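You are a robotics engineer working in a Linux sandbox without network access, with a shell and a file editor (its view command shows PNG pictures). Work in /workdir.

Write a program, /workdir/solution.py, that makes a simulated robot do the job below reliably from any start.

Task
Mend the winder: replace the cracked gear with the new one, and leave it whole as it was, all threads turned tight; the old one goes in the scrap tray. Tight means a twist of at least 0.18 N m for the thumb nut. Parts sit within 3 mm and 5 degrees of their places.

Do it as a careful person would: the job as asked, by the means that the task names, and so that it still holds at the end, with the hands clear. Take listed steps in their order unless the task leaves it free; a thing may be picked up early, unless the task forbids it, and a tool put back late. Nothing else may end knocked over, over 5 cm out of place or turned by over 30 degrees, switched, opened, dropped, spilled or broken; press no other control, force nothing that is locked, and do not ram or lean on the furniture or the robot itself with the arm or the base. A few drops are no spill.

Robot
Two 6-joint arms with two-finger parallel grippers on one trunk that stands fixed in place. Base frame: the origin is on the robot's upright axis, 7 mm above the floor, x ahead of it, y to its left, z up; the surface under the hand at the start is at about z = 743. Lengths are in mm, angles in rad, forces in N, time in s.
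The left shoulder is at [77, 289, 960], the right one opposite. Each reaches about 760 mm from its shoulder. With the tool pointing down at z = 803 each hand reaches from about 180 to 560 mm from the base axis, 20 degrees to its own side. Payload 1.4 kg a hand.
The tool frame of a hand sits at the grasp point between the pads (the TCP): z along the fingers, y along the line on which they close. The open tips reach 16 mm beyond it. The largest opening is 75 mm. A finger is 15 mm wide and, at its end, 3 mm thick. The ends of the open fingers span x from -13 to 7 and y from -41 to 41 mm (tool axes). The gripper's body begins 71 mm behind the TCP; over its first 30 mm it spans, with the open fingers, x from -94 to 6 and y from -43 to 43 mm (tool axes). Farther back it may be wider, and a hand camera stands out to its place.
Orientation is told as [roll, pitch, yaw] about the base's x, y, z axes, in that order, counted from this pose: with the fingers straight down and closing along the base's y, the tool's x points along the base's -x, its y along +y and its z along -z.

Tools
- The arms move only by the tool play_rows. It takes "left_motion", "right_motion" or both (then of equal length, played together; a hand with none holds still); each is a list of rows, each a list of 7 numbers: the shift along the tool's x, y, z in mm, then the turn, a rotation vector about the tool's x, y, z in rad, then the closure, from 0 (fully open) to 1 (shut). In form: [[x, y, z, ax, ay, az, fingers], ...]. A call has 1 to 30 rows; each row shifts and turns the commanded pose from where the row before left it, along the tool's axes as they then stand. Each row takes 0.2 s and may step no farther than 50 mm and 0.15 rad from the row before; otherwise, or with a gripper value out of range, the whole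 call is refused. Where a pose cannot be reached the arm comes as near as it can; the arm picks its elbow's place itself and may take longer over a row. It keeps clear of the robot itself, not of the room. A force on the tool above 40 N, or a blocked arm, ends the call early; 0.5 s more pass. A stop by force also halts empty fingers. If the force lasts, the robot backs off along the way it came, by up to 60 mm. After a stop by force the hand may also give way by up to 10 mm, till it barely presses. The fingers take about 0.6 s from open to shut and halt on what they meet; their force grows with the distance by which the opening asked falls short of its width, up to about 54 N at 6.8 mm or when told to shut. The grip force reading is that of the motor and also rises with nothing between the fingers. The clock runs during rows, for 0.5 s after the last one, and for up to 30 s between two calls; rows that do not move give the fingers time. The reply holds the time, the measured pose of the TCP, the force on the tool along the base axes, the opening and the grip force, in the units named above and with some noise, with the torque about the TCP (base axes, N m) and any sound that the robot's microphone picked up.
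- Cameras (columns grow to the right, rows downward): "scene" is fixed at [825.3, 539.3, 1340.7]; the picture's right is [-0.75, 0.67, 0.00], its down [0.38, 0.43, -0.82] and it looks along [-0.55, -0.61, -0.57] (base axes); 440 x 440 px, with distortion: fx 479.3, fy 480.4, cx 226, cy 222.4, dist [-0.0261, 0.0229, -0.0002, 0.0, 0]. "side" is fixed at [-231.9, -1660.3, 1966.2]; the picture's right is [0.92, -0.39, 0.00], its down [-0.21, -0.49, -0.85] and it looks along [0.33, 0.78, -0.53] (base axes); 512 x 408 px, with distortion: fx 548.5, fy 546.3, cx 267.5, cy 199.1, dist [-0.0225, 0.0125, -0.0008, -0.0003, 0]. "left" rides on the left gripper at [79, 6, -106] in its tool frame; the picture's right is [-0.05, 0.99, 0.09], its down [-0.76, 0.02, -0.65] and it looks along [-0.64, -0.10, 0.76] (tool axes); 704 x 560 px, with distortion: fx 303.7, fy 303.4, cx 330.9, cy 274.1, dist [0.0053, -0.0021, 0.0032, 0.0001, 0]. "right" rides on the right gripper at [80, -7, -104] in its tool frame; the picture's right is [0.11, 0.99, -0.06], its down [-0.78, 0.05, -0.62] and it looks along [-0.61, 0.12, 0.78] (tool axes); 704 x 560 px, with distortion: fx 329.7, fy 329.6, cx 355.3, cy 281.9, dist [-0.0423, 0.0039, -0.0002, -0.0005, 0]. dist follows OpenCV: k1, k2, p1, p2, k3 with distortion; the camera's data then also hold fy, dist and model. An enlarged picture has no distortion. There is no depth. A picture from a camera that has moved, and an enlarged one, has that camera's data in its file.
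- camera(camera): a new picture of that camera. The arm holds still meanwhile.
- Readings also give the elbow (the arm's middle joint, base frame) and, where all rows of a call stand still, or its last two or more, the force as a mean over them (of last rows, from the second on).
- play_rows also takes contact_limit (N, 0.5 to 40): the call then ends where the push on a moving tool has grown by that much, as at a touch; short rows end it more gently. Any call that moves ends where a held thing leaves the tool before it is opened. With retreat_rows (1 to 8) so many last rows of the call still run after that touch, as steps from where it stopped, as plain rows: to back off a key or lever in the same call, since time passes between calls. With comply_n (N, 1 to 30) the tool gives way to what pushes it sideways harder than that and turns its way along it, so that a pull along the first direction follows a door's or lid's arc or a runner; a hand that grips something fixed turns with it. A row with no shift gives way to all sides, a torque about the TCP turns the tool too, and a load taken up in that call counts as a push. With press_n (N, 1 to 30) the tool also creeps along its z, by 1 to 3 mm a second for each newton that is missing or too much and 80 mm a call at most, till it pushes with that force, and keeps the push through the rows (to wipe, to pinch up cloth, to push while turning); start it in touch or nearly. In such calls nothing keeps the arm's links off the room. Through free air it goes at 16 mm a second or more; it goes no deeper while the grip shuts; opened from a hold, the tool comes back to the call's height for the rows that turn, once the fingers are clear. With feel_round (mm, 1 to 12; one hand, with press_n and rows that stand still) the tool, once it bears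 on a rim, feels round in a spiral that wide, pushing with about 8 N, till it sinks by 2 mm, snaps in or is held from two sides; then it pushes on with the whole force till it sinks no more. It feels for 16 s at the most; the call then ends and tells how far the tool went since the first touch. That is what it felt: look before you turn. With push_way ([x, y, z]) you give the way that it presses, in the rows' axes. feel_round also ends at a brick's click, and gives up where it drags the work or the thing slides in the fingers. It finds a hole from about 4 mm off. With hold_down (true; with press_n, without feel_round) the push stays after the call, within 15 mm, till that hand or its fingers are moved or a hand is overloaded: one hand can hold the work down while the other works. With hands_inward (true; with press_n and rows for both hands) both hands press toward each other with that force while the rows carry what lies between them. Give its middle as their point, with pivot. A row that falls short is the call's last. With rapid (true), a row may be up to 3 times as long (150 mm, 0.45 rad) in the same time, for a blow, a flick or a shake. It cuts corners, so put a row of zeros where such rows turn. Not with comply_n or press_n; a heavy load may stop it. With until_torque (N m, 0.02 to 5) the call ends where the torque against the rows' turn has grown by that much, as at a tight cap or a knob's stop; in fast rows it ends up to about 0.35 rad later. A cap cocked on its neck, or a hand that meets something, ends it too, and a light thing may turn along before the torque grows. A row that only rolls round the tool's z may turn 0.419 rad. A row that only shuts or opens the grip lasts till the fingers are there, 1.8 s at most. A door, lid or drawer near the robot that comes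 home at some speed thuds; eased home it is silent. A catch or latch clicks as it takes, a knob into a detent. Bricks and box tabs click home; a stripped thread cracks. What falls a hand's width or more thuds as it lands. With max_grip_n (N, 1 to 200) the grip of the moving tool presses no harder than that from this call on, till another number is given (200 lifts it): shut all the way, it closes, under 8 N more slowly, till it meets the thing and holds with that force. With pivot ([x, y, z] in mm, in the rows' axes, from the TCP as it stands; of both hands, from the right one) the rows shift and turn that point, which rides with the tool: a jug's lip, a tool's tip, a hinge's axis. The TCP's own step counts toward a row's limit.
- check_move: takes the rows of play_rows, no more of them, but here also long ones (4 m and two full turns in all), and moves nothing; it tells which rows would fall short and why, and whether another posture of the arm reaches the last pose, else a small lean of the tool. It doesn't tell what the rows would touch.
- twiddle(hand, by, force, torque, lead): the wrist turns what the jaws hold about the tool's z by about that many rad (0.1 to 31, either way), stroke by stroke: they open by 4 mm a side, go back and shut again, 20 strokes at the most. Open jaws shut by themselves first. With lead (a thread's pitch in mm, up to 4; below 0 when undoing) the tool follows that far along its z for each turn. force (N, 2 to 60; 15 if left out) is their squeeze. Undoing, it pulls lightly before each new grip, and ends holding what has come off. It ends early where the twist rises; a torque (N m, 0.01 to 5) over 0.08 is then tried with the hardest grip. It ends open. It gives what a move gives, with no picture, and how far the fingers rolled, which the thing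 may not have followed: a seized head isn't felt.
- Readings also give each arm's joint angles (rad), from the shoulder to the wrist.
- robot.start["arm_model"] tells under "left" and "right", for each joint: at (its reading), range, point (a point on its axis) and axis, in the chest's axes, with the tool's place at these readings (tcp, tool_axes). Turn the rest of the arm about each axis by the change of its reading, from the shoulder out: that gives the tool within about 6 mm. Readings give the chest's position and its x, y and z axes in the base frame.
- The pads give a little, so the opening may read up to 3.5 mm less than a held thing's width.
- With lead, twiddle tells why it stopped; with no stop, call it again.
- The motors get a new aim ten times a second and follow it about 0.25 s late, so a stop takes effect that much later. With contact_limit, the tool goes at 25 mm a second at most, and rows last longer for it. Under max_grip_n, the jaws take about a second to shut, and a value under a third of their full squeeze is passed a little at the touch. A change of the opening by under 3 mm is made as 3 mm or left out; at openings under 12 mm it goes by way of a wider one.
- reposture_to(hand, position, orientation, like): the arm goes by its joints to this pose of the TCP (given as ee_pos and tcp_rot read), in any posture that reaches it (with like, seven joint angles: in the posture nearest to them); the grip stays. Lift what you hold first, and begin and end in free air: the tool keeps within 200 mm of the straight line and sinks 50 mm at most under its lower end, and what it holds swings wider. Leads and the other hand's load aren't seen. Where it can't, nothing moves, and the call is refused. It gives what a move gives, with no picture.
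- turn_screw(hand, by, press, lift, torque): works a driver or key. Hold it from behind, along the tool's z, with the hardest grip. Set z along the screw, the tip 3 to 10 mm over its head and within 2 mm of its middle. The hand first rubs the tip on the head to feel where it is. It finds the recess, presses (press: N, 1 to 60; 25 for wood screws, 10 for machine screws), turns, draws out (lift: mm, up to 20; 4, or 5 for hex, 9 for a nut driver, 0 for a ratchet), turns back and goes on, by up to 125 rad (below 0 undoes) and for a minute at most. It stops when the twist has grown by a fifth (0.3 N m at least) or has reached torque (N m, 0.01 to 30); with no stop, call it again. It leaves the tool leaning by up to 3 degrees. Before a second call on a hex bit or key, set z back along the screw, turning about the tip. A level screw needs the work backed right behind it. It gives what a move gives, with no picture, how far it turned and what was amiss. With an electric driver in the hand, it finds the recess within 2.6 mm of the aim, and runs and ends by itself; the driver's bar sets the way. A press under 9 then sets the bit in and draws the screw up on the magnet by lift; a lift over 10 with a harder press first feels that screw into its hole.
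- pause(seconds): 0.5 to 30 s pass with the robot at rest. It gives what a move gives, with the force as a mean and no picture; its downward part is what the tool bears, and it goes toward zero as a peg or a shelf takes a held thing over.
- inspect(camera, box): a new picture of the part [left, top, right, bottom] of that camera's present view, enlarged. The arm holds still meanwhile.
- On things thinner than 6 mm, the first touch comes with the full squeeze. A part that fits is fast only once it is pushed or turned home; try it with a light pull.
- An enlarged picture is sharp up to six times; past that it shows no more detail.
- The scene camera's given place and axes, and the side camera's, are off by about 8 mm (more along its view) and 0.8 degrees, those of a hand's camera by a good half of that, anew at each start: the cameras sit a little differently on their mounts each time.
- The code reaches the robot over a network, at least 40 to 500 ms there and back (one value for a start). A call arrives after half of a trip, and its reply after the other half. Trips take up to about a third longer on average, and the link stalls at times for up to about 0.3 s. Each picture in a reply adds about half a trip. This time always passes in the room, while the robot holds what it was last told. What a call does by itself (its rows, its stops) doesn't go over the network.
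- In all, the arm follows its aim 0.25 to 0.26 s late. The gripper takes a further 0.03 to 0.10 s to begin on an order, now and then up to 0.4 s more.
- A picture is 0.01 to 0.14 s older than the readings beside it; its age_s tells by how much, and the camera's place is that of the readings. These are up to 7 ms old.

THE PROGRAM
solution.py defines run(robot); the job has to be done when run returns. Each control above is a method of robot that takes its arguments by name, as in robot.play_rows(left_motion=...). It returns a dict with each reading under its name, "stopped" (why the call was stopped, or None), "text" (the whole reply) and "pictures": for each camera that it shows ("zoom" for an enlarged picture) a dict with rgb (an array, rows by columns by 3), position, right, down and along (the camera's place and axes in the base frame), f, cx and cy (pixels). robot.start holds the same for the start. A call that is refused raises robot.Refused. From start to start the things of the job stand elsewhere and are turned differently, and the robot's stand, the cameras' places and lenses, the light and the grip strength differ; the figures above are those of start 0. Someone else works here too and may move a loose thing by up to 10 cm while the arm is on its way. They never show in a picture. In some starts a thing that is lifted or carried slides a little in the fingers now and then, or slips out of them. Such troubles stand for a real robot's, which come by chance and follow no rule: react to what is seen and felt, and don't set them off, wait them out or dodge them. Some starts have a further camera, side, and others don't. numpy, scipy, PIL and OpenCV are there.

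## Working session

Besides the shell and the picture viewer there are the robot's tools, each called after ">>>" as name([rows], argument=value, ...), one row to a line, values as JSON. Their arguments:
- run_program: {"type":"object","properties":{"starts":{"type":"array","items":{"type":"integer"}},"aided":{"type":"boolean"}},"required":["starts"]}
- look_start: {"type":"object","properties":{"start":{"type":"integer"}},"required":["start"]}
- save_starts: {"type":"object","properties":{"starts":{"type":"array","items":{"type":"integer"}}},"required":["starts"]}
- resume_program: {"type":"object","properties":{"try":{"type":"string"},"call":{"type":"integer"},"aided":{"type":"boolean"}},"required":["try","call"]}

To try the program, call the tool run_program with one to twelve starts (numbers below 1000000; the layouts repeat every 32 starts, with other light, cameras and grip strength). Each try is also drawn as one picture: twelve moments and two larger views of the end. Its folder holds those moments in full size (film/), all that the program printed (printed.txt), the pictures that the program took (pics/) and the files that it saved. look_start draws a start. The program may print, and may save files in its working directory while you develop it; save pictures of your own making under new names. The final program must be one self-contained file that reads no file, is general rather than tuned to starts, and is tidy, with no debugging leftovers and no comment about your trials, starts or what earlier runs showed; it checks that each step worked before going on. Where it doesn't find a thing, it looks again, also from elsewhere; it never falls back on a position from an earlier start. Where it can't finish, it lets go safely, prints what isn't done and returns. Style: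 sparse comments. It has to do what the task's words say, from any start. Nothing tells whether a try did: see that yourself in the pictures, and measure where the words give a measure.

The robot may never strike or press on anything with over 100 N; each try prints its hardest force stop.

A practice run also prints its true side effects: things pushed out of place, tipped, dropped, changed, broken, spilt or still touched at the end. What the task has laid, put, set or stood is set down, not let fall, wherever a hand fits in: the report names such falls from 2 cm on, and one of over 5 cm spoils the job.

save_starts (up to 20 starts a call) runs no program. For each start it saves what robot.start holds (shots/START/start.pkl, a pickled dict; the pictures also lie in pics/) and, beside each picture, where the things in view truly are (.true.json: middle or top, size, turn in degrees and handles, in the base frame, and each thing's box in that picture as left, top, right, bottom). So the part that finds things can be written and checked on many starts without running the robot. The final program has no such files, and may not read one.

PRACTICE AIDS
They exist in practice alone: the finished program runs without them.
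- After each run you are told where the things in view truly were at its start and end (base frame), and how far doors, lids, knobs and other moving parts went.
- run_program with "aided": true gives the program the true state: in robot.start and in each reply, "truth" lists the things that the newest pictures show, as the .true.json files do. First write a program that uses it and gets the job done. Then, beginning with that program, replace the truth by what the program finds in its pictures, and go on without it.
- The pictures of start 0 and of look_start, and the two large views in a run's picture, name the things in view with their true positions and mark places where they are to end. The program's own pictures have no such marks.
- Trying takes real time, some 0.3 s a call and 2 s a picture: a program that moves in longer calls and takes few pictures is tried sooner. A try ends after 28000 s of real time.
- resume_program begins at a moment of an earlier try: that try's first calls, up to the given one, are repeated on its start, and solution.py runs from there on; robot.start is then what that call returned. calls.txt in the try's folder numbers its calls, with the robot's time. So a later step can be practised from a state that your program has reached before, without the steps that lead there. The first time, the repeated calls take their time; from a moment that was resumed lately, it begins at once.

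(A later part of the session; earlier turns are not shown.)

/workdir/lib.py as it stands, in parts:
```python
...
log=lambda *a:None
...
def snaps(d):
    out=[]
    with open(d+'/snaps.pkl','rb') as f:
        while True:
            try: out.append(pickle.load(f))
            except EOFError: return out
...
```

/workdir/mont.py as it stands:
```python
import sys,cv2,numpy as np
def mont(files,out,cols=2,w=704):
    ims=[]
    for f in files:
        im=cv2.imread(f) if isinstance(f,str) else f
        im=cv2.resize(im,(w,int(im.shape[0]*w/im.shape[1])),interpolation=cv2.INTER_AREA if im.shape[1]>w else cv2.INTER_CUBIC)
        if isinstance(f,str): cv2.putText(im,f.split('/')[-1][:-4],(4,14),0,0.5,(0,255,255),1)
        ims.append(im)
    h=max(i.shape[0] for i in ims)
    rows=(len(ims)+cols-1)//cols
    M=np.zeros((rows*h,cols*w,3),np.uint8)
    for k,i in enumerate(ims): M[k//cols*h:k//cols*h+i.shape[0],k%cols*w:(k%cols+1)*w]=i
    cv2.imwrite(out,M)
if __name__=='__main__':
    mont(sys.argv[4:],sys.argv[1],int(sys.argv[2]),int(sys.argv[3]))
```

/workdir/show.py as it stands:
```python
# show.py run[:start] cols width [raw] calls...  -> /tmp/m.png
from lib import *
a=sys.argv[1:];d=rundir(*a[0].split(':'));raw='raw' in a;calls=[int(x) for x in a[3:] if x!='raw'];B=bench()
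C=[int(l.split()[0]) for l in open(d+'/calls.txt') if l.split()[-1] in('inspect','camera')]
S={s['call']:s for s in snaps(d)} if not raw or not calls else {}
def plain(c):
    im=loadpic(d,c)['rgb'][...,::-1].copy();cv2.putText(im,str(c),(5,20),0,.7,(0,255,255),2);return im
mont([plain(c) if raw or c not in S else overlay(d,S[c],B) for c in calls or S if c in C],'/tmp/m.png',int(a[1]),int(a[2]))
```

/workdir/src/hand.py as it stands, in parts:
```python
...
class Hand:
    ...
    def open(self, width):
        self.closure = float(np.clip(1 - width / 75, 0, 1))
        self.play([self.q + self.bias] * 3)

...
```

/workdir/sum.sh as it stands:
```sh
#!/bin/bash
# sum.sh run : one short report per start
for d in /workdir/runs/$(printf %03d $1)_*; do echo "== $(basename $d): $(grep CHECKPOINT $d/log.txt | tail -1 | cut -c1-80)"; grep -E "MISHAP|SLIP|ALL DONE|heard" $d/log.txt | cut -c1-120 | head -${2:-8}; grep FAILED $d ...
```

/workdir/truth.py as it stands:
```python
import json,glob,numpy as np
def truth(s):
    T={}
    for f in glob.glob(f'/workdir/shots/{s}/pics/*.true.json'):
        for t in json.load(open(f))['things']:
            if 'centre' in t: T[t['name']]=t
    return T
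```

>>> run_program(starts=[32,33,3,4,5,38,39,11,12,45,46,47], aided=true)

```text
start 32: the program ran to its end; ended at 1188 s after 456 calls; force stops 0; side effects: none; picture: runs/021_start32/film.png
truly, at the start (base frame, mm): wool winder base middle [425.0, -14.0, 795.0], turned -75.0 degrees; large gear middle [418.0, 13.0, 786.0], turned -75.0 degrees; new gear middle [520.0, -218.0, 766.0], turned -104.0 degrees; gear bridge middle [425.0, -14.0, 786.0], turned -75.0 degrees; crank middle [418.0, 12.0, 811.0], turned -75.0 degrees; winding cone middle [439.0, -67.0, 835.0], turned -75.0 degrees; thumb nut middle [399.0, 85.0, 800.0], turned -75.0 degrees; cracked gear middle [442.0, -66.0, 786.0], turned -75.0 degrees; scrap tray top [442.0, 270.0, 753.0], turned -85.0 degrees; scrap tray middle [442.0, 270.0, 763.0], turned -85.0 degrees; pen cap middle [578.0, -317.0, 756.0], turned -46.0 degrees; felt pen middle [622.0, -275.0, 755.0], turned -46.0 degrees; leaflet middle [659.0, 37.0, 882.0], turned -79.0 degrees
truly, at the end (base frame, mm): wool winder base middle [425.0, -13.0, 795.0], turned -76.0 degrees; large gear middle [419.0, 14.0, 786.0], turned -76.0 degrees; new gear middle [439.0, -65.0, 786.0], turned -73.0 degrees; gear bridge middle [425.0, -12.0, 786.0], turned -76.0 degrees; crank middle [419.0, 13.0, 811.0], turned -76.0 degrees; winding cone middle [439.0, -66.0, 835.0], turned -72.0 degrees; thumb nut middle [400.0, 86.0, 800.0], turned 39.0 degrees; cracked gear middle [444.0, 272.0, 770.0], turned -40.0 degrees; scrap tray top [442.0, 270.0, 753.0], turned -85.0 degrees; scrap tray middle [442.0, 270.0, 763.0], turned -85.0 degrees; pen cap middle [578.0, -317.0, 756.0], turned -46.0 degrees; fabric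 swatch middle [576.0, 452.0, 750.0], its own corners [[486.0, 479.0, 750.0], [509.0, 393.0, 750.0], [664.0, 428.0, 750.0], [641.0, 513.0, 750.0]], 100% lying open; felt pen middle [622.0, -275.0, 755.0], turned -46.0 degrees; empty bobbin middle [660.0, 388.0, 759.0], turned -79.0 degrees; empty bobbin middle [669.0, 341.0, 759.0], turned -79.0 degrees
truly, parts that move: thread take-up lever slides from 0 (shut) to 34 (open) mm: 0 at the start, 0 to 0 on the way, 0 at the end; stitch selector dial turns from 0 (shut) to 180 (open) degrees: 60 at the start, 60 to 60 on the way, 60 at the end; stitch length dial turns from 0 (shut) to 200 (open) degrees: 100 at the start, 100 to 100 on the way, 100 at the end; bobbin cover slides from 0 (shut) to 32 (open) mm: 0 at the start, 0 to 0 on the way, 0 at the end; accessory drawer slides from 0 (shut) to 95 (open) mm: 0 at the start, 0 to 0 on the way, 0 at the end; sewing pedal turns from 0 (shut) to 12 (open) degrees: -0 at the start, -0 to -0 on the way, -0 at the end

start 33: the program ran to its end; ended at 1250 s after 450 calls; force stops 0; side effects: none; picture: runs/021_start33/film.png
truly, at the start (base frame, mm): wool winder base middle [452.0, -223.0, 795.0], turned -68.0 degrees; large gear middle [442.0, -198.0, 786.0], turned -68.0 degrees; new gear middle [547.0, -363.0, 766.0], turned -84.0 degrees; gear bridge middle [452.0, -223.0, 787.0], turned -68.0 degrees; crank middle [441.0, -198.0, 812.0], turned -68.0 degrees; winding cone middle [472.0, -274.0, 836.0], turned -68.0 degrees; thumb nut middle [413.0, -129.0, 801.0], turned -68.0 degrees; cracked gear middle [475.0, -273.0, 786.0], turned -68.0 degrees; scrap tray top [306.0, 84.0, 754.0], turned -57.0 degrees; scrap tray middle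 [306.0, 84.0, 764.0], turned -57.0 degrees; fabric swatch middle [372.0, 270.0, 750.0], its own corners [[279.0, 259.0, 750.0], [334.0, 190.0, 750.0], [462.0, 283.0, 750.0], [408.0, 352.0, 750.0]], 100% lying open; thread take-up lever middle [641.0, 83.0, 1022.0], slid to 0.0 (shut 0.0, open 34.0); empty bobbin middle [502.0, 205.0, 760.0], turned -55.0 degrees; empty bobbin middle [475.0, 245.0, 760.0], turned -55.0 degrees; leaflet middle [612.0, -77.0, 882.0], turned -55.0 degrees; bobbin tray middle [519.0, 217.0, 756.0], turned -55.0 degrees
truly, at the end (base frame, mm): wool winder base middle [451.0, -223.0, 795.0], turned -68.0 degrees; large gear middle [441.0, -198.0, 786.0], turned -68.0 degrees; new gear middle [472.0, -274.0, 786.0], turned -67.0 degrees; gear bridge middle [451.0, -223.0, 787.0], turned -68.0 degrees; crank middle [440.0, -198.0, 812.0], turned -68.0 degrees; winding cone middle [472.0, -274.0, 836.0], turned -67.0 degrees; thumb nut middle [412.0, -128.0, 801.0], turned 47.0 degrees; cracked gear middle [310.0, 88.0, 770.0], turned -12.0 degrees; scrap tray top [306.0, 84.0, 754.0], turned -57.0 degrees; fabric swatch middle [298.0, 377.0, 751.0], its own corners [[204.0, 380.0, 751.0], [248.0, 303.0, 752.0], [389.0, 375.0, 750.0], [347.0, 451.0, 750.0]], 100% lying open; tailor chalk middle [288.0, 519.0, 753.0], turned -44.0 degrees; fabric swatch middle [372.0, 270.0, 750.0], its own corners [[279.0, 259.0, 750.0], [334.0, 190.0, 750.0], [462.0, 283.0, 750.0], [408.0, 352.0, 750.0]], 100% lying open; tailor chalk middle [421.0, 439.0, 753.0], turned 7.0 degrees; ruler middle [261.0, 573.0, 751.0], turned 35.0 degrees; thimble middle [506.0, 354.0, 760.0], turned -26.0 degrees; empty bobbin middle [475.0, 245.0, 760.0], turned -55.0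 degrees
truly, parts that move: thread take-up lever slides from 0 (shut) to 34 (open) mm: 0 at the start, 0 to 0 on the way, 0 at the end; thread tension dial turns from 0 (shut) to 110 (open) degrees: 41.1 at the start, 41.1 to 41.1 on the way, 41.1 at the end

start 3: the program ran to its end; ended at 1174 s after 499 calls; force stops 0; side effects: none; picture: runs/021_start3/film.png
truly, at the start (base frame, mm): wool winder base middle [509.0, -54.0, 804.0], turned -72.0 degrees; large gear middle [501.0, -28.0, 795.0], turned -72.0 degrees; new gear middle [613.0, -299.0, 775.0], turned -94.0 degrees; gear bridge middle [509.0, -54.0, 796.0], turned -72.0 degrees; crank middle [501.0, -28.0, 821.0], turned -72.0 degrees; winding cone middle [526.0, -106.0, 845.0], turned -72.0 degrees; thumb nut middle [478.0, 43.0, 810.0], turned -72.0 degrees; cracked gear middle [529.0, -105.0, 795.0], turned -72.0 degrees; scrap tray top [495.0, 217.0, 763.0], turned -53.0 degrees; scrap tray middle [495.0, 217.0, 773.0], turned -53.0 degrees
truly, at the end (base frame, mm): wool winder base middle [509.0, -52.0, 804.0], turned -72.0 degrees; large gear middle [500.0, -27.0, 795.0], turned -72.0 degrees; new gear middle [526.0, -104.0, 795.0], turned -72.0 degrees; gear bridge middle [508.0, -53.0, 796.0], turned -72.0 degrees; crank middle [501.0, -26.0, 821.0], turned -72.0 degrees; winding cone middle [526.0, -104.0, 845.0], turned -72.0 degrees; thumb nut middle [477.0, 45.0, 810.0], turned 85.0 degrees; cracked gear middle [497.0, 221.0, 779.0], turned -53.0 degrees; scrap tray top [495.0, 217.0, 763.0], turned -53.0 degrees; scrap tray middle [495.0, 217.0, 773.0], turned -53.0 degrees; fabric swatch middle [646.0, 465.0, 760.0], its own corners [[561.0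, 505.0, 760.0], [571.0, 417.0, 761.0], [730.0, 428.0, 759.0], [720.0, 515.0, 759.0]], 100% lying open
truly, parts that move: stitch length dial turns from 0 (shut) to 200 (open) degrees: 100 at the start, 100 to 100 on the way, 100 at the end; stitch width dial turns from 0 (shut) to 88 (open) degrees: 0 at the start, 0 to 0 on the way, 0 at the end; needle position dial turns from 0 (shut) to 48 (open) degrees: 24 at the start, 24 to 24 on the way, 24 at the end; thread take-up lever slides from 0 (shut) to 34 (open) mm: 0 at the start, 0 to 0 on the way, 0 at the end; thread tension dial turns from 0 (shut) to 110 (open) degrees: 41.1 at the start, 41.1 to 41.1 on the way, 41.1 at the end; power switch slides from 0 (shut) to 9 (open) mm: -0 at the start, -0 to -0 on the way, -0 at the end; sewing pedal turns from 0 (shut) to 12 (open) degrees: -0 at the start, -0 to -0 on the way, -0 at the end

start 4: the program ran to its end; ended at 1297 s after 492 calls; force stops 0; side effects: none; picture: runs/021_start4/film.png
truly, at the start (base frame, mm): wool winder base middle [446.0, -27.0, 798.0], turned -45.0 degrees; large gear middle [427.0, -8.0, 789.0], turned -45.0 degrees; new gear middle [687.0, -202.0, 769.0], turned -46.0 degrees; gear bridge middle [446.0, -27.0, 789.0], turned -45.0 degrees; crank middle [426.0, -8.0, 814.0], turned -45.0 degrees; winding cone middle [484.0, -66.0, 838.0], turned -45.0 degrees; thumb nut middle [374.0, 45.0, 803.0], turned -45.0 degrees; cracked gear middle [487.0, -64.0, 789.0], turned -45.0 degrees; scrap tray top [316.0, 164.0, 756.0], turned -41.0 degrees; scrap tray middle [316.0, 164.0, 766.0], turned -41.0 degrees; fabric swatch middle [352.0, 380.0, 753.0], its own corners [[262.0, 353.0, 752.0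], [328.0, 294.0, 752.0], [439.0, 408.0, 753.0], [373.0, 467.0, 752.0]], 100% lying open; leaflet middle [647.0, 78.0, 885.0], turned -46.0 degrees; empty bobbin middle [491.0, 337.0, 762.0], turned -46.0 degrees; bobbin middle [524.0, 303.0, 762.0], turned -46.0 degrees; empty bobbin middle [457.0, 372.0, 762.0], turned -46.0 degrees; bobbin tray middle [506.0, 352.0, 758.0], turned -46.0 degrees
truly, at the end (base frame, mm): wool winder base middle [446.0, -27.0, 798.0], turned -45.0 degrees; large gear middle [427.0, -8.0, 789.0], turned -45.0 degrees; new gear middle [484.0, -66.0, 789.0], turned -46.0 degrees; gear bridge middle [446.0, -28.0, 789.0], turned -45.0 degrees; crank middle [427.0, -8.0, 814.0], turned -45.0 degrees; winding cone middle [485.0, -66.0, 838.0], turned -46.0 degrees; thumb nut middle [374.0, 46.0, 803.0], turned 135.0 degrees; cracked gear middle [320.0, 171.0, 773.0], turned -41.0 degrees; scrap tray top [316.0, 164.0, 756.0], turned -41.0 degrees; fabric swatch middle [352.0, 380.0, 753.0], its own corners [[262.0, 353.0, 752.0], [328.0, 294.0, 752.0], [439.0, 408.0, 753.0], [373.0, 467.0, 752.0]], 100% lying open; fabric swatch middle [261.0, 472.0, 753.0], its own corners [[168.0, 460.0, 753.0], [224.0, 391.0, 754.0], [351.0, 486.0, 753.0], [296.0, 554.0, 753.0]], 100% lying open; empty bobbin middle [457.0, 372.0, 762.0], turned -46.0 degrees; tailor chalk middle [361.0, 562.0, 756.0], turned 13.0 degrees; empty bobbin middle [491.0, 337.0, 762.0], turned -46.0 degrees; scrap tray middle [316.0, 164.0, 766.0], turned -41.0 degrees; bobbin tray middle [506.0, 352.0, 758.0], turned -46.0 degrees
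truly, parts that move: bobbin cover slides from 0 (shut) to 32 (open) mm: 0 at the start, 0 to 0 on the way, 0 at the end; reverse lever slides from 0 (shut) to 20 (open) mm: -0 at the start, -0 to -0 on the way, -0 at the end; stitch selector dial turns from 0 (shut) to 180 (open) degrees: 60 at the start, 60 to 60 on the way, 60 at the end; stitch length dial turns from 0 (shut) to 200 (open) degrees: 100 at the start, 100 to 100 on the way, 100 at the end

start 5: the program ran to its end; ended at 1195 s after 532 calls; force stops 0; side effects: none; picture: runs/021_start5/film.png
truly, at the start (base frame, mm): wool winder base middle [505.0, -28.0, 794.0], turned -104.0 degrees; large gear middle [511.0, -2.0, 785.0], turned -104.0 degrees; new gear middle [516.0, -274.0, 765.0], turned -73.0 degrees; gear bridge middle [505.0, -28.0, 786.0], turned -104.0 degrees; crank middle [511.0, -2.0, 811.0], turned -104.0 degrees; winding cone middle [491.0, -81.0, 835.0], turned -104.0 degrees; thumb nut middle [530.0, 71.0, 800.0], turned -104.0 degrees; cracked gear middle [494.0, -82.0, 785.0], turned -104.0 degrees; scrap tray top [527.0, 307.0, 753.0], turned -75.0 degrees; scrap tray middle [527.0, 307.0, 763.0], turned -75.0 degrees; leaflet middle [718.0, -55.0, 882.0], turned -94.0 degrees
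truly, at the end (base frame, mm): wool winder base middle [507.0, -27.0, 794.0], turned -106.0 degrees; large gear middle [514.0, -1.0, 785.0], turned -105.0 degrees; new gear middle [492.0, -80.0, 785.0], turned -107.0 degrees; gear bridge middle [507.0, -27.0, 786.0], turned -106.0 degrees; crank middle [514.0, -1.0, 811.0], turned -106.0 degrees; winding cone middle [493.0, -80.0, 835.0], turned -107.0 degrees; thumb nut middle [535.0, 71.0, 800.0], turned -101.0 degrees; cracked gear middle [529.0, 308.0, 769.0], turned -75.0 degrees; scrap tray top [527.0, 307.0, 753.0], turned -75.0 degrees; scrap tray middle [527.0, 307.0, 763.0], turned -75.0 degrees; pen cap middle [630.0, -406.0, 756.0], turned -51.0 degrees; felt pen middle [678.0, -368.0, 755.0], turned -51.0 degrees
truly, parts that move: bobbin cover slides from 0 (shut) to 32 (open) mm: 0 at the start, 0 to 0 on the way, 0 at the end; thread tension dial turns from 0 (shut) to 110 (open) degrees: 41.1 at the start, 41.1 to 41.1 on the way, 41.1 at the end; reverse lever slides from 0 (shut) to 20 (open) mm: -0 at the start, -0 to -0 on the way, -0 at the end; stitch selector dial turns from 0 (shut) to 180 (open) degrees: 60 at the start, 60 to 60 on the way, 60 at the end; stitch length dial turns from 0 (shut) to 200 (open) degrees: 100 at the start, 100 to 100 on the way, 100 at the end; sewing pedal turns from 0 (shut) to 12 (open) degrees: -0 at the start, -0 to -0 on the way, -0 at the end; power switch slides from 0 (shut) to 9 (open) mm: -0 at the start, -0 to -0 on the way, -0 at the end; needle position dial turns from 0 (shut) to 48 (open) degrees: 24 at the start, 24 to 24 on the way, 24 at the end

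start 38: the program ran to its end; ended at 1164 s after 459 calls; force stops 0; side effects: none; picture: runs/021_start38/film.png
truly, at the start (base frame, mm): wool winder base middle [471.0, 57.0, 799.0], turned -42.0 degrees; large gear middle [451.0, 75.0, 790.0], turned -42.0 degrees; new gear middle [610.0, -103.0, 770.0], turned -35.0 degrees; gear bridge middle [471.0, 57.0, 790.0], turned -42.0 degrees; crank middle [451.0, 75.0, 815.0], turned -42.0 degrees; winding cone middle [512.0, 21.0, 839.0], turned -42.0 degrees; thumb nut middle [395.0, 125.0, 804.0], turned -42.0 degrees; cracked gear middle [514.0, 24.0, 790.0], turned -42.0 degrees; scrap tray top [320.0, 218.0, 757.0], turned -34.0 degrees; scrap tray middle [320.0, 218.0, 767.0], turned -34.0 degrees; leaflet middle [651.0, 170.0, 886.0], turned -42.0 degrees; thread take-up lever middle [642.0, 332.0, 1025.0], slid to 0.0 (shut 0.0, open 34.0); fabric swatch middle [336.0, 451.0, 754.0], its own corners [[248.0, 418.0, 754.0], [317.0, 363.0, 754.0], [420.0, 484.0, 754.0], [351.0, 539.0, 754.0]], 100% lying open; bobbin middle [513.0, 386.0, 763.0], turned -42.0 degrees; empty bobbin middle [477.0, 418.0, 763.0], turned -42.0 degrees; empty bobbin middle [441.0, 450.0, 763.0], turned -42.0 degrees
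truly, at the end (base frame, mm): wool winder base middle [471.0, 58.0, 799.0], turned -42.0 degrees; large gear middle [451.0, 76.0, 790.0], turned -42.0 degrees; new gear middle [512.0, 22.0, 790.0], turned -37.0 degrees; gear bridge middle [471.0, 58.0, 790.0], turned -42.0 degrees; crank middle [450.0, 76.0, 815.0], turned -42.0 degrees; winding cone middle [512.0, 22.0, 839.0], turned -35.0 degrees; thumb nut middle [395.0, 127.0, 804.0], turned 72.0 degrees; cracked gear middle [321.0, 223.0, 774.0], turned -34.0 degrees; scrap tray top [320.0, 218.0, 757.0], turned -34.0 degrees; fabric swatch middle [336.0, 451.0, 754.0], its own corners [[248.0, 418.0, 754.0], [317.0, 363.0, 754.0], [420.0, 484.0, 754.0], [351.0, 539.0, 754.0]], 100% lying open; fabric swatch middle [239.0, 537.0, 755.0], its own corners [[147.0, 518.0, 754.0], [207.0, 453.0, 755.0], [328.0, 557.0, 754.0], [268.0, 621.0, 754.0]], 100% lying open; scrap tray middle [320.0, 218.0, 767.0], turned -34.0 degrees; empty bobbin middle [441.0, 450.0, 763.0], turned -42.0 degrees; thimble middle [412.0, 516.0, 764.0], turned -30.0 degrees; empty bobbin middle [477.0, 418.0, 763.0], turned -42.0 degrees; bobbin middle [469.0, 482.0, 763.0], turned -42.0 degrees
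truly, parts that move: thread take-up lever slides from 0 (shut) to 34 (open) mm: 0 at the start, 0 to 0 on the way, 0 at the end; bobbin cover slides from 0 (shut) to 32 (open) mm: 0 at the start, 0 to 0 on the way, 0 at the end; stitch length dial turns from 0 (shut) to 200 (open) degrees: 100 at the start, 100 to 100 on the way, 100 at the end; stitch selector dial turns from 0 (shut) to 180 (open) degrees: 60 at the start, 60 to 60 on the way, 60 at the end; needle position dial turns from 0 (shut) to 48 (open) degrees: 24 at the start, 24 to 24 on the way, 24 at the end; needle bar slides from 0 (shut) to 26 (open) mm: 0 at the start, 0 to 0 on the way, 0 at the end; thread tension dial turns from 0 (shut) to 110 (open) degrees: 41.1 at the start, 41.1 to 41.1 on the way, 41.1 at the end

start 39: the program ran to its end; ended at 855 s after 359 calls; force stops 0; side effects: none; picture: runs/021_start39/film.png
truly, at the start (base frame, mm): wool winder base middle [440.0, -82.0, 797.0], turned -39.0 degrees; large gear middle [419.0, -66.0, 788.0], turned -39.0 degrees; new gear middle [633.0, -223.0, 768.0], turned -94.0 degrees; gear bridge middle [440.0, -82.0, 788.0], turned -39.0 degrees; crank middle [419.0, -66.0, 813.0], turned -39.0 degrees; winding cone middle [483.0, -117.0, 837.0], turned -39.0 degrees; thumb nut middle [361.0, -19.0, 802.0], turned -39.0 degrees; cracked gear middle [485.0, -114.0, 788.0], turned -39.0 degrees; scrap tray top [279.0, 155.0, 755.0], turned -40.0 degrees; scrap tray middle [279.0, 155.0, 765.0], turned -40.0 degrees; fabric swatch middle [375.0, 345.0, 752.0], its own corners [[283.0, 325.0, 751.0], [345.0, 261.0, 751.0], [464.0, 367.0, 752.0], [403.0, 430.0, 751.0]], 100% lying open; empty bobbin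 middle [511.0, 293.0, 761.0], turned -50.0 degrees; bobbin middle [541.0, 257.0, 761.0], turned -50.0 degrees; leaflet middle [648.0, 23.0, 884.0], turned -50.0 degrees; empty bobbin middle [480.0, 330.0, 761.0], turned -50.0 degrees; bobbin tray middle [527.0, 306.0, 757.0], turned -50.0 degrees
truly, at the end (base frame, mm): wool winder base middle [440.0, -83.0, 797.0], turned -39.0 degrees; large gear middle [419.0, -66.0, 788.0], turned -38.0 degrees; new gear middle [633.0, -223.0, 768.0], turned -94.0 degrees; gear bridge middle [439.0, -83.0, 794.0], turned -39.0 degrees; crank middle [379.0, 93.0, 771.0], turned -38.0 degrees; winding cone middle [277.0, 16.0, 795.0], turned 27.0 degrees; thumb nut middle [435.0, 64.0, 761.0], turned -112.0 degrees; cracked gear middle [485.0, -115.0, 788.0], turned -39.0 degrees; scrap tray top [279.0, 155.0, 755.0], turned -40.0 degrees; scrap tray middle [279.0, 155.0, 765.0], turned -40.0 degrees; leaflet middle [648.0, 23.0, 884.0], turned -50.0 degrees; bobbin middle [541.0, 257.0, 761.0], turned -50.0 degrees; bobbin cover middle [667.0, 176.0, 823.0], slid to 0.0 (shut 0.0, open 32.0); empty bobbin middle [511.0, 293.0, 761.0], turned -50.0 degrees; bobbin middle [678.0, 185.0, 815.0], turned -50.0 degrees; thread tension dial middle [704.0, 160.0, 1021.0], turned to 41.1 degrees (shut 0.0, open 110.0)
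truly, parts that move: bobbin cover slides from 0 (shut) to 32 (open) mm: 0 at the start, 0 to 0 on the way, 0 at the end; thread tension dial turns from 0 (shut) to 110 (open) degrees: 41.1 at the start, 41.1 to 41.1 on the way, 41.1 at the end; needle position dial turns from 0 (shut) to 48 (open) degrees: 24 at the start, 24 to 24 on the way, 24 at the end

start 11: the program ran to its end; ended at 1079 s after 453 calls; force stops 0; side effects: none; picture: runs/021_start11/film.png
truly, at the start (base frame, mm): wool winder base middle [442.0, 30.0, 794.0], turned -88.0 degrees; large gear middle [441.0, 57.0, 785.0], turned -88.0 degrees; new gear middle [543.0, -225.0, 765.0], turned -98.0 degrees; gear bridge middle [442.0, 30.0, 785.0], turned -88.0 degrees; crank middle [440.0, 57.0, 810.0], turned -88.0 degrees; winding cone middle [444.0, -24.0, 834.0], turned -88.0 degrees; thumb nut middle [438.0, 132.0, 799.0], turned -88.0 degrees; cracked gear middle [447.0, -24.0, 785.0], turned -88.0 degrees; scrap tray top [513.0, 292.0, 752.0], turned -100.0 degrees; scrap tray middle [513.0, 292.0, 762.0], turned -100.0 degrees
truly, at the end (base frame, mm): wool winder base middle [442.0, 31.0, 794.0], turned -88.0 degrees; large gear middle [441.0, 58.0, 785.0], turned -88.0 degrees; new gear middle [444.0, -23.0, 785.0], turned -91.0 degrees; gear bridge middle [442.0, 32.0, 785.0], turned -88.0 degrees; crank middle [441.0, 58.0, 810.0], turned -88.0 degrees; winding cone middle [444.0, -23.0, 834.0], turned -92.0 degrees; thumb nut middle [438.0, 133.0, 799.0], turned 28.0 degrees; cracked gear middle [518.0, 294.0, 769.0], turned -55.0 degrees; scrap tray top [513.0, 292.0, 752.0], turned -100.0 degrees; scrap tray middle [513.0, 292.0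, 762.0], turned -100.0 degrees; pen cap middle [656.0, -406.0, 755.0], turned -8.0 degrees; felt pen middle [664.0, -346.0, 754.0], turned -8.0 degrees
truly, parts that move: reverse lever slides from 0 (shut) to 20 (open) mm: -0 at the start, -0 to -0 on the way, -0 at the end; stitch selector dial turns from 0 (shut) to 180 (open) degrees: 60 at the start, 60 to 60 on the way, 60 at the end; stitch length dial turns from 0 (shut) to 200 (open) degrees: 100 at the start, 100 to 100 on the way, 100 at the end; thread tension dial turns from 0 (shut) to 110 (open) degrees: 41.1 at the start, 41.1 to 41.1 on the way, 41.1 at the end; needle position dial turns from 0 (shut) to 48 (open) degrees: 24 at the start, 24 to 24 on the way, 24 at the end; sewing pedal turns from 0 (shut) to 12 (open) degrees: -0 at the start, -0 to -0 on the way, -0 at the end; power switch slides from 0 (shut) to 9 (open) mm: -0 at the start, -0 to -0 on the way, -0 at the end

start 12: the program ran to its end; ended at 545 s after 268 calls; force stops 0; side effects: none; picture: runs/021_start12/film.png
truly, at the start (base frame, mm): wool winder base middle [366.0, 5.0, 787.0], turned -46.0 degrees; large gear middle [347.0, 25.0, 778.0], turned -46.0 degrees; new gear middle [615.0, -103.0, 758.0], turned -36.0 degrees; gear bridge middle [366.0, 5.0, 779.0], turned -46.0 degrees; crank middle [347.0, 24.0, 804.0], turned -46.0 degrees; winding cone middle [404.0, -34.0, 828.0], turned -46.0 degrees; thumb nut middle [295.0, 78.0, 793.0], turned -46.0 degrees; cracked gear middle [406.0, -32.0, 778.0], turned -46.0 degrees; scrap tray top [254.0, 195.0, 746.0], turned -41.0 degrees; scrap tray middle [254.0, 195.0, 756.0], turned -41.0 degrees; leaflet middle [566.0, 157.0,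 874.0], turned -46.0 degrees; thread take-up lever middle [568.0, 320.0, 1014.0], slid to 0.0 (shut 0.0, open 34.0); thread tension dial middle [612.0, 298.0, 1012.0], turned to 41.1 degrees (shut 0.0, open 110.0); bobbin middle [443.0, 383.0, 752.0], turned -46.0 degrees; needle position dial middle [673.0, 236.0, 1012.0], turned to 24.0 degrees (shut 0.0, open 48.0); empty bobbin middle [410.0, 418.0, 752.0], turned -46.0 degrees
truly, at the end (base frame, mm): wool winder base middle [366.0, 6.0, 787.0], turned -46.0 degrees; large gear middle [348.0, 25.0, 778.0], turned -46.0 degrees; new gear middle [710.0, -151.0, 758.0], turned -60.0 degrees; gear bridge middle [562.0, -214.0, 746.0], turned -23.0 degrees; crank middle [573.0, -304.0, 762.0], turned -128.0 degrees; winding cone middle [708.0, -95.0, 786.0], turned -51.0 degrees; thumb nut middle [221.0, 105.0, 752.0], turned -153.0 degrees; cracked gear middle [257.0, 196.0, 762.0], turned 3.0 degrees; scrap tray top [254.0, 195.0, 746.0], turned -41.0 degrees; felt pen middle [738.0, -162.0, 748.0], turned 145.0 degrees; pen cap middle [703.0, -212.0, 748.0], turned 145.0 degrees; lint brush middle [850.0, -33.0, 746.0], turned 54.0 degrees; fabric swatch middle [271.0, 460.0, 742.0], its own corners [[181.0, 434.0, 742.0], [247.0, 375.0, 742.0], [358.0, 488.0, 742.0], [293.0, 547.0, 742.0]], 100% lying open; sewing pedal middle [924.0, -185.0, 779.0], turned to -0.0 degrees (shut 0.0, open 12.0); foot control middle [925.0, -184.0, 755.0], turned -46.0 degrees; empty bobbin middle [377.0, 452.0, 752.0], turned -46.0 degrees
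truly, parts that move: thread take-up lever slides from 0 (shut) to 34 (open) mm: 0 at the start, 0 to 0 on the way, 0 at the end; thread tension dial turns from 0 (shut) to 110 (open) degrees: 41.1 at the start, 41.1 to 41.1 on the way, 41.1 at the end; needle position dial turns from 0 (shut) to 48 (open) degrees: 24 at the start, 24 to 24 on the way, 24 at the end; sewing pedal turns from 0 (shut) to 12 (open) degrees: -0 at the start, -0 to -0 on the way, -0 at the end

start 45: the program ran to its end; ended at 1663 s after 663 calls; force stops 0; side effects: none; picture: runs/021_start45/film.png
truly, at the start (base frame, mm): wool winder base middle [383.0, -115.0, 787.0], turned -73.0 degrees; large gear middle [375.0, -89.0, 778.0], turned -73.0 degrees; new gear middle [507.0, -309.0, 758.0], turned -61.0 degrees; gear bridge middle [383.0, -115.0, 778.0], turned -73.0 degrees; crank middle [374.0, -89.0, 803.0], turned -73.0 degrees; winding cone middle [399.0, -167.0, 827.0], turned -73.0 degrees; thumb nut middle [352.0, -18.0, 792.0], turned -73.0 degrees; cracked gear middle [402.0, -166.0, 778.0], turned -73.0 degrees; scrap tray top [275.0, 116.0, 745.0], turned -68.0 degrees; scrap tray middle [275.0, 116.0, 755.0], turned -68.0 degrees; leaflet middle [582.0, -19.0, 874.0], turned -58.0 degrees; thread take-up lever middle [618.0, 140.0, 1013.0], slid to 0.0 (shut 0.0, open 34.0); bobbin middle [510.0, 228.0, 751.0], turned -58.0 degrees; thread tension dial middle [657.0, 110.0, 1011.0], turned to 41.1 degrees (shut 0.0, open 110.0); empty bobbin middle [484.0, 268.0, 751.0], turned -58.0 degrees; fabric swatch middle [357.0, 339.0, 742.0], its own corners [[264.0, 332.0, 742.0], [315.0, 260.0, 742.0], [448.0, 348.0, 742.0], [397.0,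 419.0, 742.0]], 100% lying open
truly, at the end (base frame, mm): wool winder base middle [385.0, -110.0, 787.0], turned -74.0 degrees; large gear middle [378.0, -84.0, 778.0], turned -73.0 degrees; new gear middle [400.0, -162.0, 778.0], turned -74.0 degrees; gear bridge middle [385.0, -110.0, 778.0], turned -74.0 degrees; crank middle [378.0, -84.0, 804.0], turned -73.0 degrees; winding cone middle [401.0, -162.0, 827.0], turned -74.0 degrees; thumb nut middle [358.0, -11.0, 792.0], turned 156.0 degrees; cracked gear middle [277.0, 118.0, 762.0], turned -24.0 degrees; scrap tray top [275.0, 116.0, 745.0], turned -68.0 degrees; fabric swatch middle [288.0, 449.0, 743.0], its own corners [[195.0, 456.0, 742.0], [235.0, 377.0, 744.0], [379.0, 443.0, 742.0], [340.0, 521.0, 742.0]], 100% lying open; scrap tray middle [275.0, 116.0, 755.0], turned -68.0 degrees; fabric swatch middle [357.0, 339.0, 742.0], its own corners [[264.0, 332.0, 742.0], [315.0, 260.0, 742.0], [448.0, 348.0, 742.0], [397.0, 419.0, 742.0]], 100% lying open; tailor chalk middle [325.0, 571.0, 745.0], turned -83.0 degrees; tailor chalk middle [421.0, 506.0, 745.0], turned 22.0 degrees; empty bobbin middle [459.0, 309.0, 751.0], turned -58.0 degrees; thimble middle [498.0, 441.0, 752.0], turned -64.0 degrees
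truly, parts that move: thread take-up lever slides from 0 (shut) to 34 (open) mm: 0 at the start, 0 to 0 on the way, 0 at the end; thread tension dial turns from 0 (shut) to 110 (open) degrees: 41.1 at the start, 41.1 to 41.1 on the way, 41.1 at the end

start 46: the program ran to its end; ended at 1140 s after 467 calls; force stops 0; side effects: none; picture: runs/021_start46/film.png
truly, at the start (base frame, mm): wool winder base middle [427.0, -61.0, 792.0], turned -92.0 degrees; large gear middle [428.0, -34.0, 783.0], turned -92.0 degrees; new gear middle [494.0, -265.0, 763.0], turned -59.0 degrees; gear bridge middle [427.0, -61.0, 784.0], turned -92.0 degrees; crank middle [428.0, -34.0, 809.0], turned -92.0 degrees; winding cone middle [426.0, -116.0, 833.0], turned -92.0 degrees; thumb nut middle [430.0, 41.0, 798.0], turned -92.0 degrees; cracked gear middle [429.0, -116.0, 783.0], turned -92.0 degrees; scrap tray top [441.0, 226.0, 751.0], turned -86.0 degrees; scrap tray middle [441.0, 226.0, 761.0], turned -86.0 degrees; leaflet middle [662.0, -41.0, 879.0], turned -85.0 degrees; felt pen middle [606.0, -382.0, 753.0], turned 13.0 degrees
truly, at the end (base frame, mm): wool winder base middle [427.0, -60.0, 792.0], turned -91.0 degrees; large gear middle [428.0, -33.0, 783.0], turned -92.0 degrees; new gear middle [425.0, -114.0, 783.0], turned -89.0 degrees; gear bridge middle [427.0, -59.0, 784.0], turned -91.0 degrees; crank middle [427.0, -32.0, 809.0], turned -91.0 degrees; winding cone middle [425.0, -114.0, 833.0], turned -89.0 degrees; thumb nut middle [429.0, 42.0, 798.0], turned 58.0 degrees; cracked gear middle [438.0, 229.0, 767.0], turned -42.0 degrees; scrap tray top [441.0, 226.0, 751.0], turned -86.0 degrees; scrap tray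 middle [441.0, 226.0, 761.0], turned -86.0 degrees; felt pen middle [606.0, -382.0, 753.0], turned 13.0 degrees; pen cap middle [620.0, -441.0, 754.0], turned 13.0 degrees; fabric swatch middle [627.0, 380.0, 747.0], its own corners [[540.0, 417.0, 747.0], [553.0, 329.0, 747.0], [711.0, 346.0, 747.0], [698.0, 433.0, 747.0]], 100% lying open
truly, parts that move: bobbin cover slides from 0 (shut) to 32 (open) mm: 0 at the start, 0 to 0 on the way, 0 at the end; thread tension dial turns from 0 (shut) to 110 (open) degrees: 41.1 at the start, 41.1 to 41.1 on the way, 41.1 at the end; thread take-up lever slides from 0 (shut) to 34 (open) mm: 0 at the start, 0 to 0 on the way, 0 at the end; stitch length dial turns from 0 (shut) to 200 (open) degrees: 100 at the start, 100 to 100 on the way, 100 at the end; stitch width dial turns from 0 (shut) to 88 (open) degrees: 0 at the start, 0 to 0 on the way, 0 at the end; needle position dial turns from 0 (shut) to 48 (open) degrees: 24 at the start, 24 to 24 on the way, 24 at the end; feed dog slides from -3 (shut) to 3 (open) mm: -0 at the start, -0 to -0 on the way, -0 at the end; sewing pedal turns from 0 (shut) to 12 (open) degrees: -0 at the start, -0 to -0 on the way, -0 at the end

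start 47: the program ran to its end; ended at 1083 s after 473 calls; force stops 0; side effects: none; picture: runs/021_start47/film.png
truly, at the start (base frame, mm): wool winder base middle [426.0, -92.0, 798.0], turned -79.0 degrees; large gear middle [420.0, -65.0, 789.0], turned -79.0 degrees; new gear middle [542.0, -260.0, 769.0], turned -101.0 degrees; gear bridge middle [426.0, -92.0, 789.0], turned -79.0 degrees; crank middle [420.0, -65.0, 814.0], turned -79.0 degrees; winding cone middle [436.0, -146.0, 838.0], turned -79.0 degrees; thumb nut middle [406.0, 8.0, 803.0], turned -79.0 degrees; cracked gear middle [439.0, -145.0, 789.0], turned -79.0 degrees; scrap tray top [515.0, 231.0, 756.0], turned -77.0 degrees; scrap tray middle [515.0, 231.0, 766.0], turned -77.0 degrees; leaflet middle [658.0, -45.0, 885.0], turned -83.0 degrees
truly, at the end (base frame, mm): wool winder base middle [426.0, -91.0, 798.0], turned -79.0 degrees; large gear middle [421.0, -64.0, 789.0], turned -79.0 degrees; new gear middle [436.0, -145.0, 789.0], turned -75.0 degrees; gear bridge middle [426.0, -91.0, 789.0], turned -79.0 degrees; crank middle [420.0, -64.0, 814.0], turned -79.0 degrees; winding cone middle [437.0, -144.0, 838.0], turned -72.0 degrees; thumb nut middle [406.0, 9.0, 803.0], turned 33.0 degrees; cracked gear middle [525.0, 232.0, 773.0], turned -32.0 degrees; scrap tray top [515.0, 231.0, 756.0], turned -77.0 degrees; scrap tray middle [515.0, 231.0, 766.0], turned -77.0 degrees; fabric swatch middle [603.0, 375.0, 753.0], its own corners [[515.0, 407.0, 753.0], [532.0, 321.0, 753.0], [689.0, 344.0, 753.0], [672.0, 431.0, 753.0]], 100% lying open; fabric swatch middle [586.0, 503.0, 754.0], its own corners [[504.0, 549.0, 753.0], [508.0, 461.0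, 754.0], [667.0, 460.0, 753.0], [664.0, 547.0, 753.0]], 100% lying open; felt pen middle [620.0, -373.0, 758.0], turned 48.0 degrees; pen cap middle [665.0, -414.0, 759.0], turned 48.0 degrees
truly, parts that move: stitch selector dial turns from 0 (shut) to 180 (open) degrees: 60 at the start, 60 to 60 on the way, 60 at the end; sewing pedal turns from 0 (shut) to 12 (open) degrees: -0 at the start, -0 to -0 on the way, -0 at the end; stitch length dial turns from 0 (shut) to 200 (open) degrees: 100 at the start, 100 to 100 on the way, 100 at the end; needle position dial turns from 0 (shut) to 48 (open) degrees: 24 at the start, 24 to 24 on the way, 24 at the end; stitch width dial turns from 0 (shut) to 88 (open) degrees: 0 at the start, 0 to 0 on the way, 0 at the end
```

```bash
cd /workdir; ./sum.sh 21 5
```

```text
== 021_start11: [453] CHECKPOINT take the hands clear 1171 1078.8
[384] MISHAP the crank isn't seen
[453] ALL DONE
== 021_start12: [211] CHECKPOINT put the cracked gear in the scrap tray 561 488.1
[214] MISHAP the new gear isn't seen
[237] MISHAP the new gear isn't seen
[268] MISHAP the fingers don't get round the new gear
raise Trouble(f"no hand can bring the {thing.name} to its place") <run_path>.Trouble: no hand can bring the new gear to its place
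== 021_start3: [499] CHECKPOINT take the hands clear 1319 1173.7
[499] ALL DONE
== 021_start32: [456] CHECKPOINT take the hands clear 1315 1188.3
[456] ALL DONE
== 021_start33: [450] CHECKPOINT take the hands clear 1324 1250.1
[357] SLIP 1046.7
[450] ALL DONE
== 021_start38: [459] CHECKPOINT take the hands clear 1277 1164.3
[269] MISHAP the thumb nut isn't seen
[459] ALL DONE
== 021_start39: [187] CHECKPOINT take off the thumb nut 512 428.0
[195] SLIP 452.4
[195] MISHAP the bridge slipped from the fingers
[230] MISHAP the winder isn't where it was
[247] MISHAP the winder isn't where it was
[274] MISHAP the winder isn't where it was
^^^ File "solution.py", line 1620, in persist raise Trouble(mishap) from mishap <run_path>.Trouble: the winder isn't where it was
== 021_start4: [492] CHECKPOINT take the hands clear 1387 1296.7
[492] ALL DONE
== 021_start45: [646] CHECKPOINT put back the cone 1825 1602.9
[374] MISHAP the thumb nut doesn't go on
[455] MISHAP the thumb nut doesn't go on
k_all raise Trouble(f"the {things[0].name} isn't seen in its place") <run_path>.Trouble: the cracked gear isn't seen in its place
== 021_start46: [467] CHECKPOINT take the hands clear 1247 1140.3
[467] ALL DONE
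== 021_start47: [473] CHECKPOINT take the hands clear 1222 1082.5
[473] ALL DONE
== 021_start5: [532] CHECKPOINT take the hands clear 1381 1194.7
[532] ALL DONE
```

```bash
cd /workdir; git init -q 2>/dev/null; git add src exp lib.py >/dev/null 2>&1; git commit -qm "run 021" 2>&1 | tail -1; grep -h TWIST runs/021_*/log.txt | cut -c1-230 | sed 's/0\.\([0-9][0-9]\)/.\1/g' | head -30; awk '/^\[18[89]\]|^\[19[0-9]\]|^\[2[0-3][0-9]\]/' runs/021_start39/log.txt | cut -c1-220 | head -24
```

```text
bash: line 253: git: command not found
[364] TWIST [0. .04 .04 .04 .08 .08 .04] -.073 [-1.87 .28 .44] [-3.9 0.7 -0.8]
[374] TWIST [0. -.05 .08 .17 .27 0.3 .37 .31 0.4 .35] -.072 [-.19 .78 -1.05] [-2.9 -0.8 7.6]
[412] TWIST [0. .08 .08 .06 0.1 .09 .08] -.076 [-4.56 3.18 -5.05] [2. -1.2 0.6]
[426] TWIST [0. .14 .21 .28 .23 .27 .27 .31 .35 .35 .32 .39 .38 .41] -.146 [-.92 1.1 -1.82] [2.3 -2.4 8.9]
[369] TWIST [0. .07 0.1 .09 .06 .02 .08] -.076 [-2.75 1.6 -0. ] [-2.3 1.8 -0.3]
[386] TWIST [0. -.01 .08 .17 .25 .26 .25 .31 0.3 .34 .32 .34 .35 .32 .33 .33 .44] -.17 [-.19 .85 -2.1 ] [-2.6 0. 6.1]
[369] TWIST [0. .02 .06 .09 .07 .04 .06] -.073 [.76 .79 2.73] [-4.8 -3.7 -0.7]
[382] TWIST [0. .05 .12 .18 .24 .28 .29 0.3 .34 .34 0.3 .41 .37] -.12 [-.63 -.28 -1.37] [-3.2 -3.6 7.7]
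[382] TWIST [0. .04 .12 .06 .07 .05 .06] -.073 [-3.41 .43 -.08] [-4.8 1.9 -0.5]
[391] TWIST [0. .05 .14 .24 .28 0.3 .33 .37 .37] -.066 [.12 .71 -1.19] [-2.8 -1. 8. ]
[392] TWIST [0. .09 .05 0.1 .05 .05 .05] -.074 [-.35 .29 1.63] [-3.4 2.2 -0.1]
[413] TWIST [0. -.05 .07 .16 .17 .17 .15 .18 .22 .25 0.2 .22 .24 .23 .31 .29 .24 .35 0.3 .34 .38] -.232 [-.18 -.32 -1.73] [-4.9 2.5 7.7]
[573] TWIST [0. .04 .06 .06 .09 .05 .07] -.075 [-.17 0.6 1.74] [-3.7 3.4 -0.2]
[591] TWIST [0. .13 .16 .21 .24 .23 .27 .28 .27 .28 .31 .35 .29 .33 .35 .35 .36 0.4 ] -.194 [-.07 .41 -1.23] [-4. 1.6 8. ]
[384] TWIST [0. .06 .04 .04 .06 .05 .04] -.079 [-1.26 1.33 .66] [-4.5 2.9 0.5]
[400] TWIST [0. .06 0.2 .21 0.2 .23 .29 .23 .32 .29 .31 .35 .35 .32 .33 0.4 ] -.17 [-.19 -0.2 -.83] [-7.5 3.4 7.1]
[385] TWIST [0. .04 .12 .06 .09 .06 .08] -.07 [-1.88 1.19 .54] [-5.1 3.1 -0.8]
[404] TWIST [0. .12 .13 .19 .19 .25 .21 .24 .26 .25 .32 .29 .32 .28 .33 .31 .35 .37 .43] -.206 [-.92 .36 -2.09] [-6.2 2. 5.7]
[434] TWIST [0. .05 .08 .07 .11 .09 .06] -.076 [-1.7 2.58 -5.14] [5.5 -4.1 0.4]
[463] TWIST [0. .02 .18 .26 .25 .22 .21 .23 .19 .15 .24 .26 .22 .28 .24 .31 .32 .27 .34 .32 .31 0.3 .33 .33 .32 .32 .34 .36 0.3 ] -.375 [-1.71 1.4 -2.98] [3.8 -4.2 10. ]
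[191] LOOK right bridge True W 0.76 [-0. 0.6 0.4 -0.6 0.2 0.1] M 0.88 [-0.2 -0.2 -0.3 0.1 -0. 0.2] [0. 0. 33.] y0.0 t0.0 TRUE [0 0 33] y0 t0
[191] reach miss [-0.21 2.7 31.69 -0. -0.08 0.23]
[193] LOOK right bridge True W 0.76 [0.7 -0.5 0.2 -0.4 0.2 -0.2] M 0.88 [-0.1 -0.2 -0.3 0. -0.1 0.2] [0. 0. 33.] y0.0 t0.0 TRUE [0 0 33] y0 t0
[193] reach miss [1.27 -0.95 0.57 -0.2 -0.26 -0.35]
[195] SLIP 452.4
[195] TEXT play_rows ['stopped in row 8 (right hand): the held thing left the tool; the commanded pose is now the measured one']
[195] MISHAP the bridge slipped from the fingers
[199] LOOK right winder True W 0.46 [0.2 0.2 0.1 -0.1 0. -0. ] [0. 0. 0.] y0.0 t0.0 TRUE [440 -83 751] y-39 t0
[200] LOOK right bridge False W 0.47 [0. 0. -0.1 -0.1 0. -0. ] M 0.24 [-2. -12.9 0.3 0.5 -0.1 0.5] [0.2 -0.1 66.1] y-0.0 t0.0 TRUE [-1 -1 32] y0 t4
[211] LOOK left winder False W 0.45 [-3.6 -2.6 -1.6 -0. 0.1 -0.5] M 0.24 [51.6 71.9 0.5 -0.1 -0. 128.6] [0. 0. 0.] y0.0 t0.0 TRUE [440 -83 751] y-39 t0
[212] LOOK left bridge False W 0.45 [-3.6 -2.7 -1.8 0. 0. -0.5] M 0.14 [0.1 -2. -0.6 -0. 0. -0.6] [0.2 -0.1 66.1] y-0.0 t0.0 TRUE [-1 -1 32] y0 t4
[219] LOOK right winder True W 0.52 [0.1 -0. -0.2 0.3 0.1 -0.2] M 0.19 [-5.8 80. 0. -0.1 -0. -40.7] [0. 0. 0.] y0.0 t0.0 TRUE [440 -83 751] y-39 t0
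[220] LOOK right bridge False W 0.52 [-0. -0.1 0.2 0.1 0.1 -0. ] M 0.14 [-7.2 -1.5 0.4 -0. -0. 0.1] [0.2 -0.1 66.1] y-0.0 t0.0 TRUE [-1 -1 32] y0 t4
[228] LOOK left winder False W 0.44 [-1.1 -1.5 -0.4 -0. -0.2 -0.2] M 0.14 [20.7 11.2 -0.1 -0.6 0.7 -91.1] [0. 0. 0.] y0.0 t0.0 TRUE [440 -83 751] y-39 t0
[230] MISHAP the winder isn't where it was
[233] LOOK right winder True W 0.45 [-0.5 1.3 0.4 -0. 0. 0.1] [0. 0. 0.] y0.0 t0.0 TRUE [440 -83 751] y-39 t0
[235] LOOK right winder True W 0.45 [1.2 -0.5 -0.5 -0. -0.1 -0.1] [0. 0. 0.] y0.0 t0.0 TRUE [440 -83 751] y-39 t0
[236] LOOK right bridge False W 0.47 [0.2 0. -0.1 -0.1 0. -0. ] M 0.24 [-2.6 -12.4 -0. 0.4 -0.3 0.5] [0.2 -0.1 66.1] y-0.0 t0.0 TRUE [-1 -1 32] y0 t4
```

```bash
cd /workdir; cat > /tmp/t.py <<'E'
from lib import *
for d in sorted(glob.glob('runs/021_*')):
    L=[int(l[1:l.index(']')]) for l in open(d+'/log.txt') if 'TWIST' in l]
    if not L: continue
    S=snaps(d);a=[s for s in S if s['call']<L[0]][-1]['truth'];b=[s for s in S if s['call']>L[-1]][0]['truth']
    print(d[5:],[b[k]['yaw']-a[k]['yaw'] for k in('thumb nut','wool winder base')])
E
./py /tmp/t.py; ./py show.py 21:39 3 520 193 199 200 >/dev/null && echo ok
```

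```text
021_start11 [-3.0, 0.0]
021_start3 [-9.0, 0.0]
021_start32 [-9.0, 0.0]
021_start33 [-6.0, 0.0]
021_start38 [-4.0, 0.0]
021_start4 [-11.0, 0.0]
021_start45 [-11.0, 0.0]
021_start46 [-9.0, 1.0]
021_start47 [-12.0, 0.0]
021_start5 [-19.0, 0.0]
ok
```

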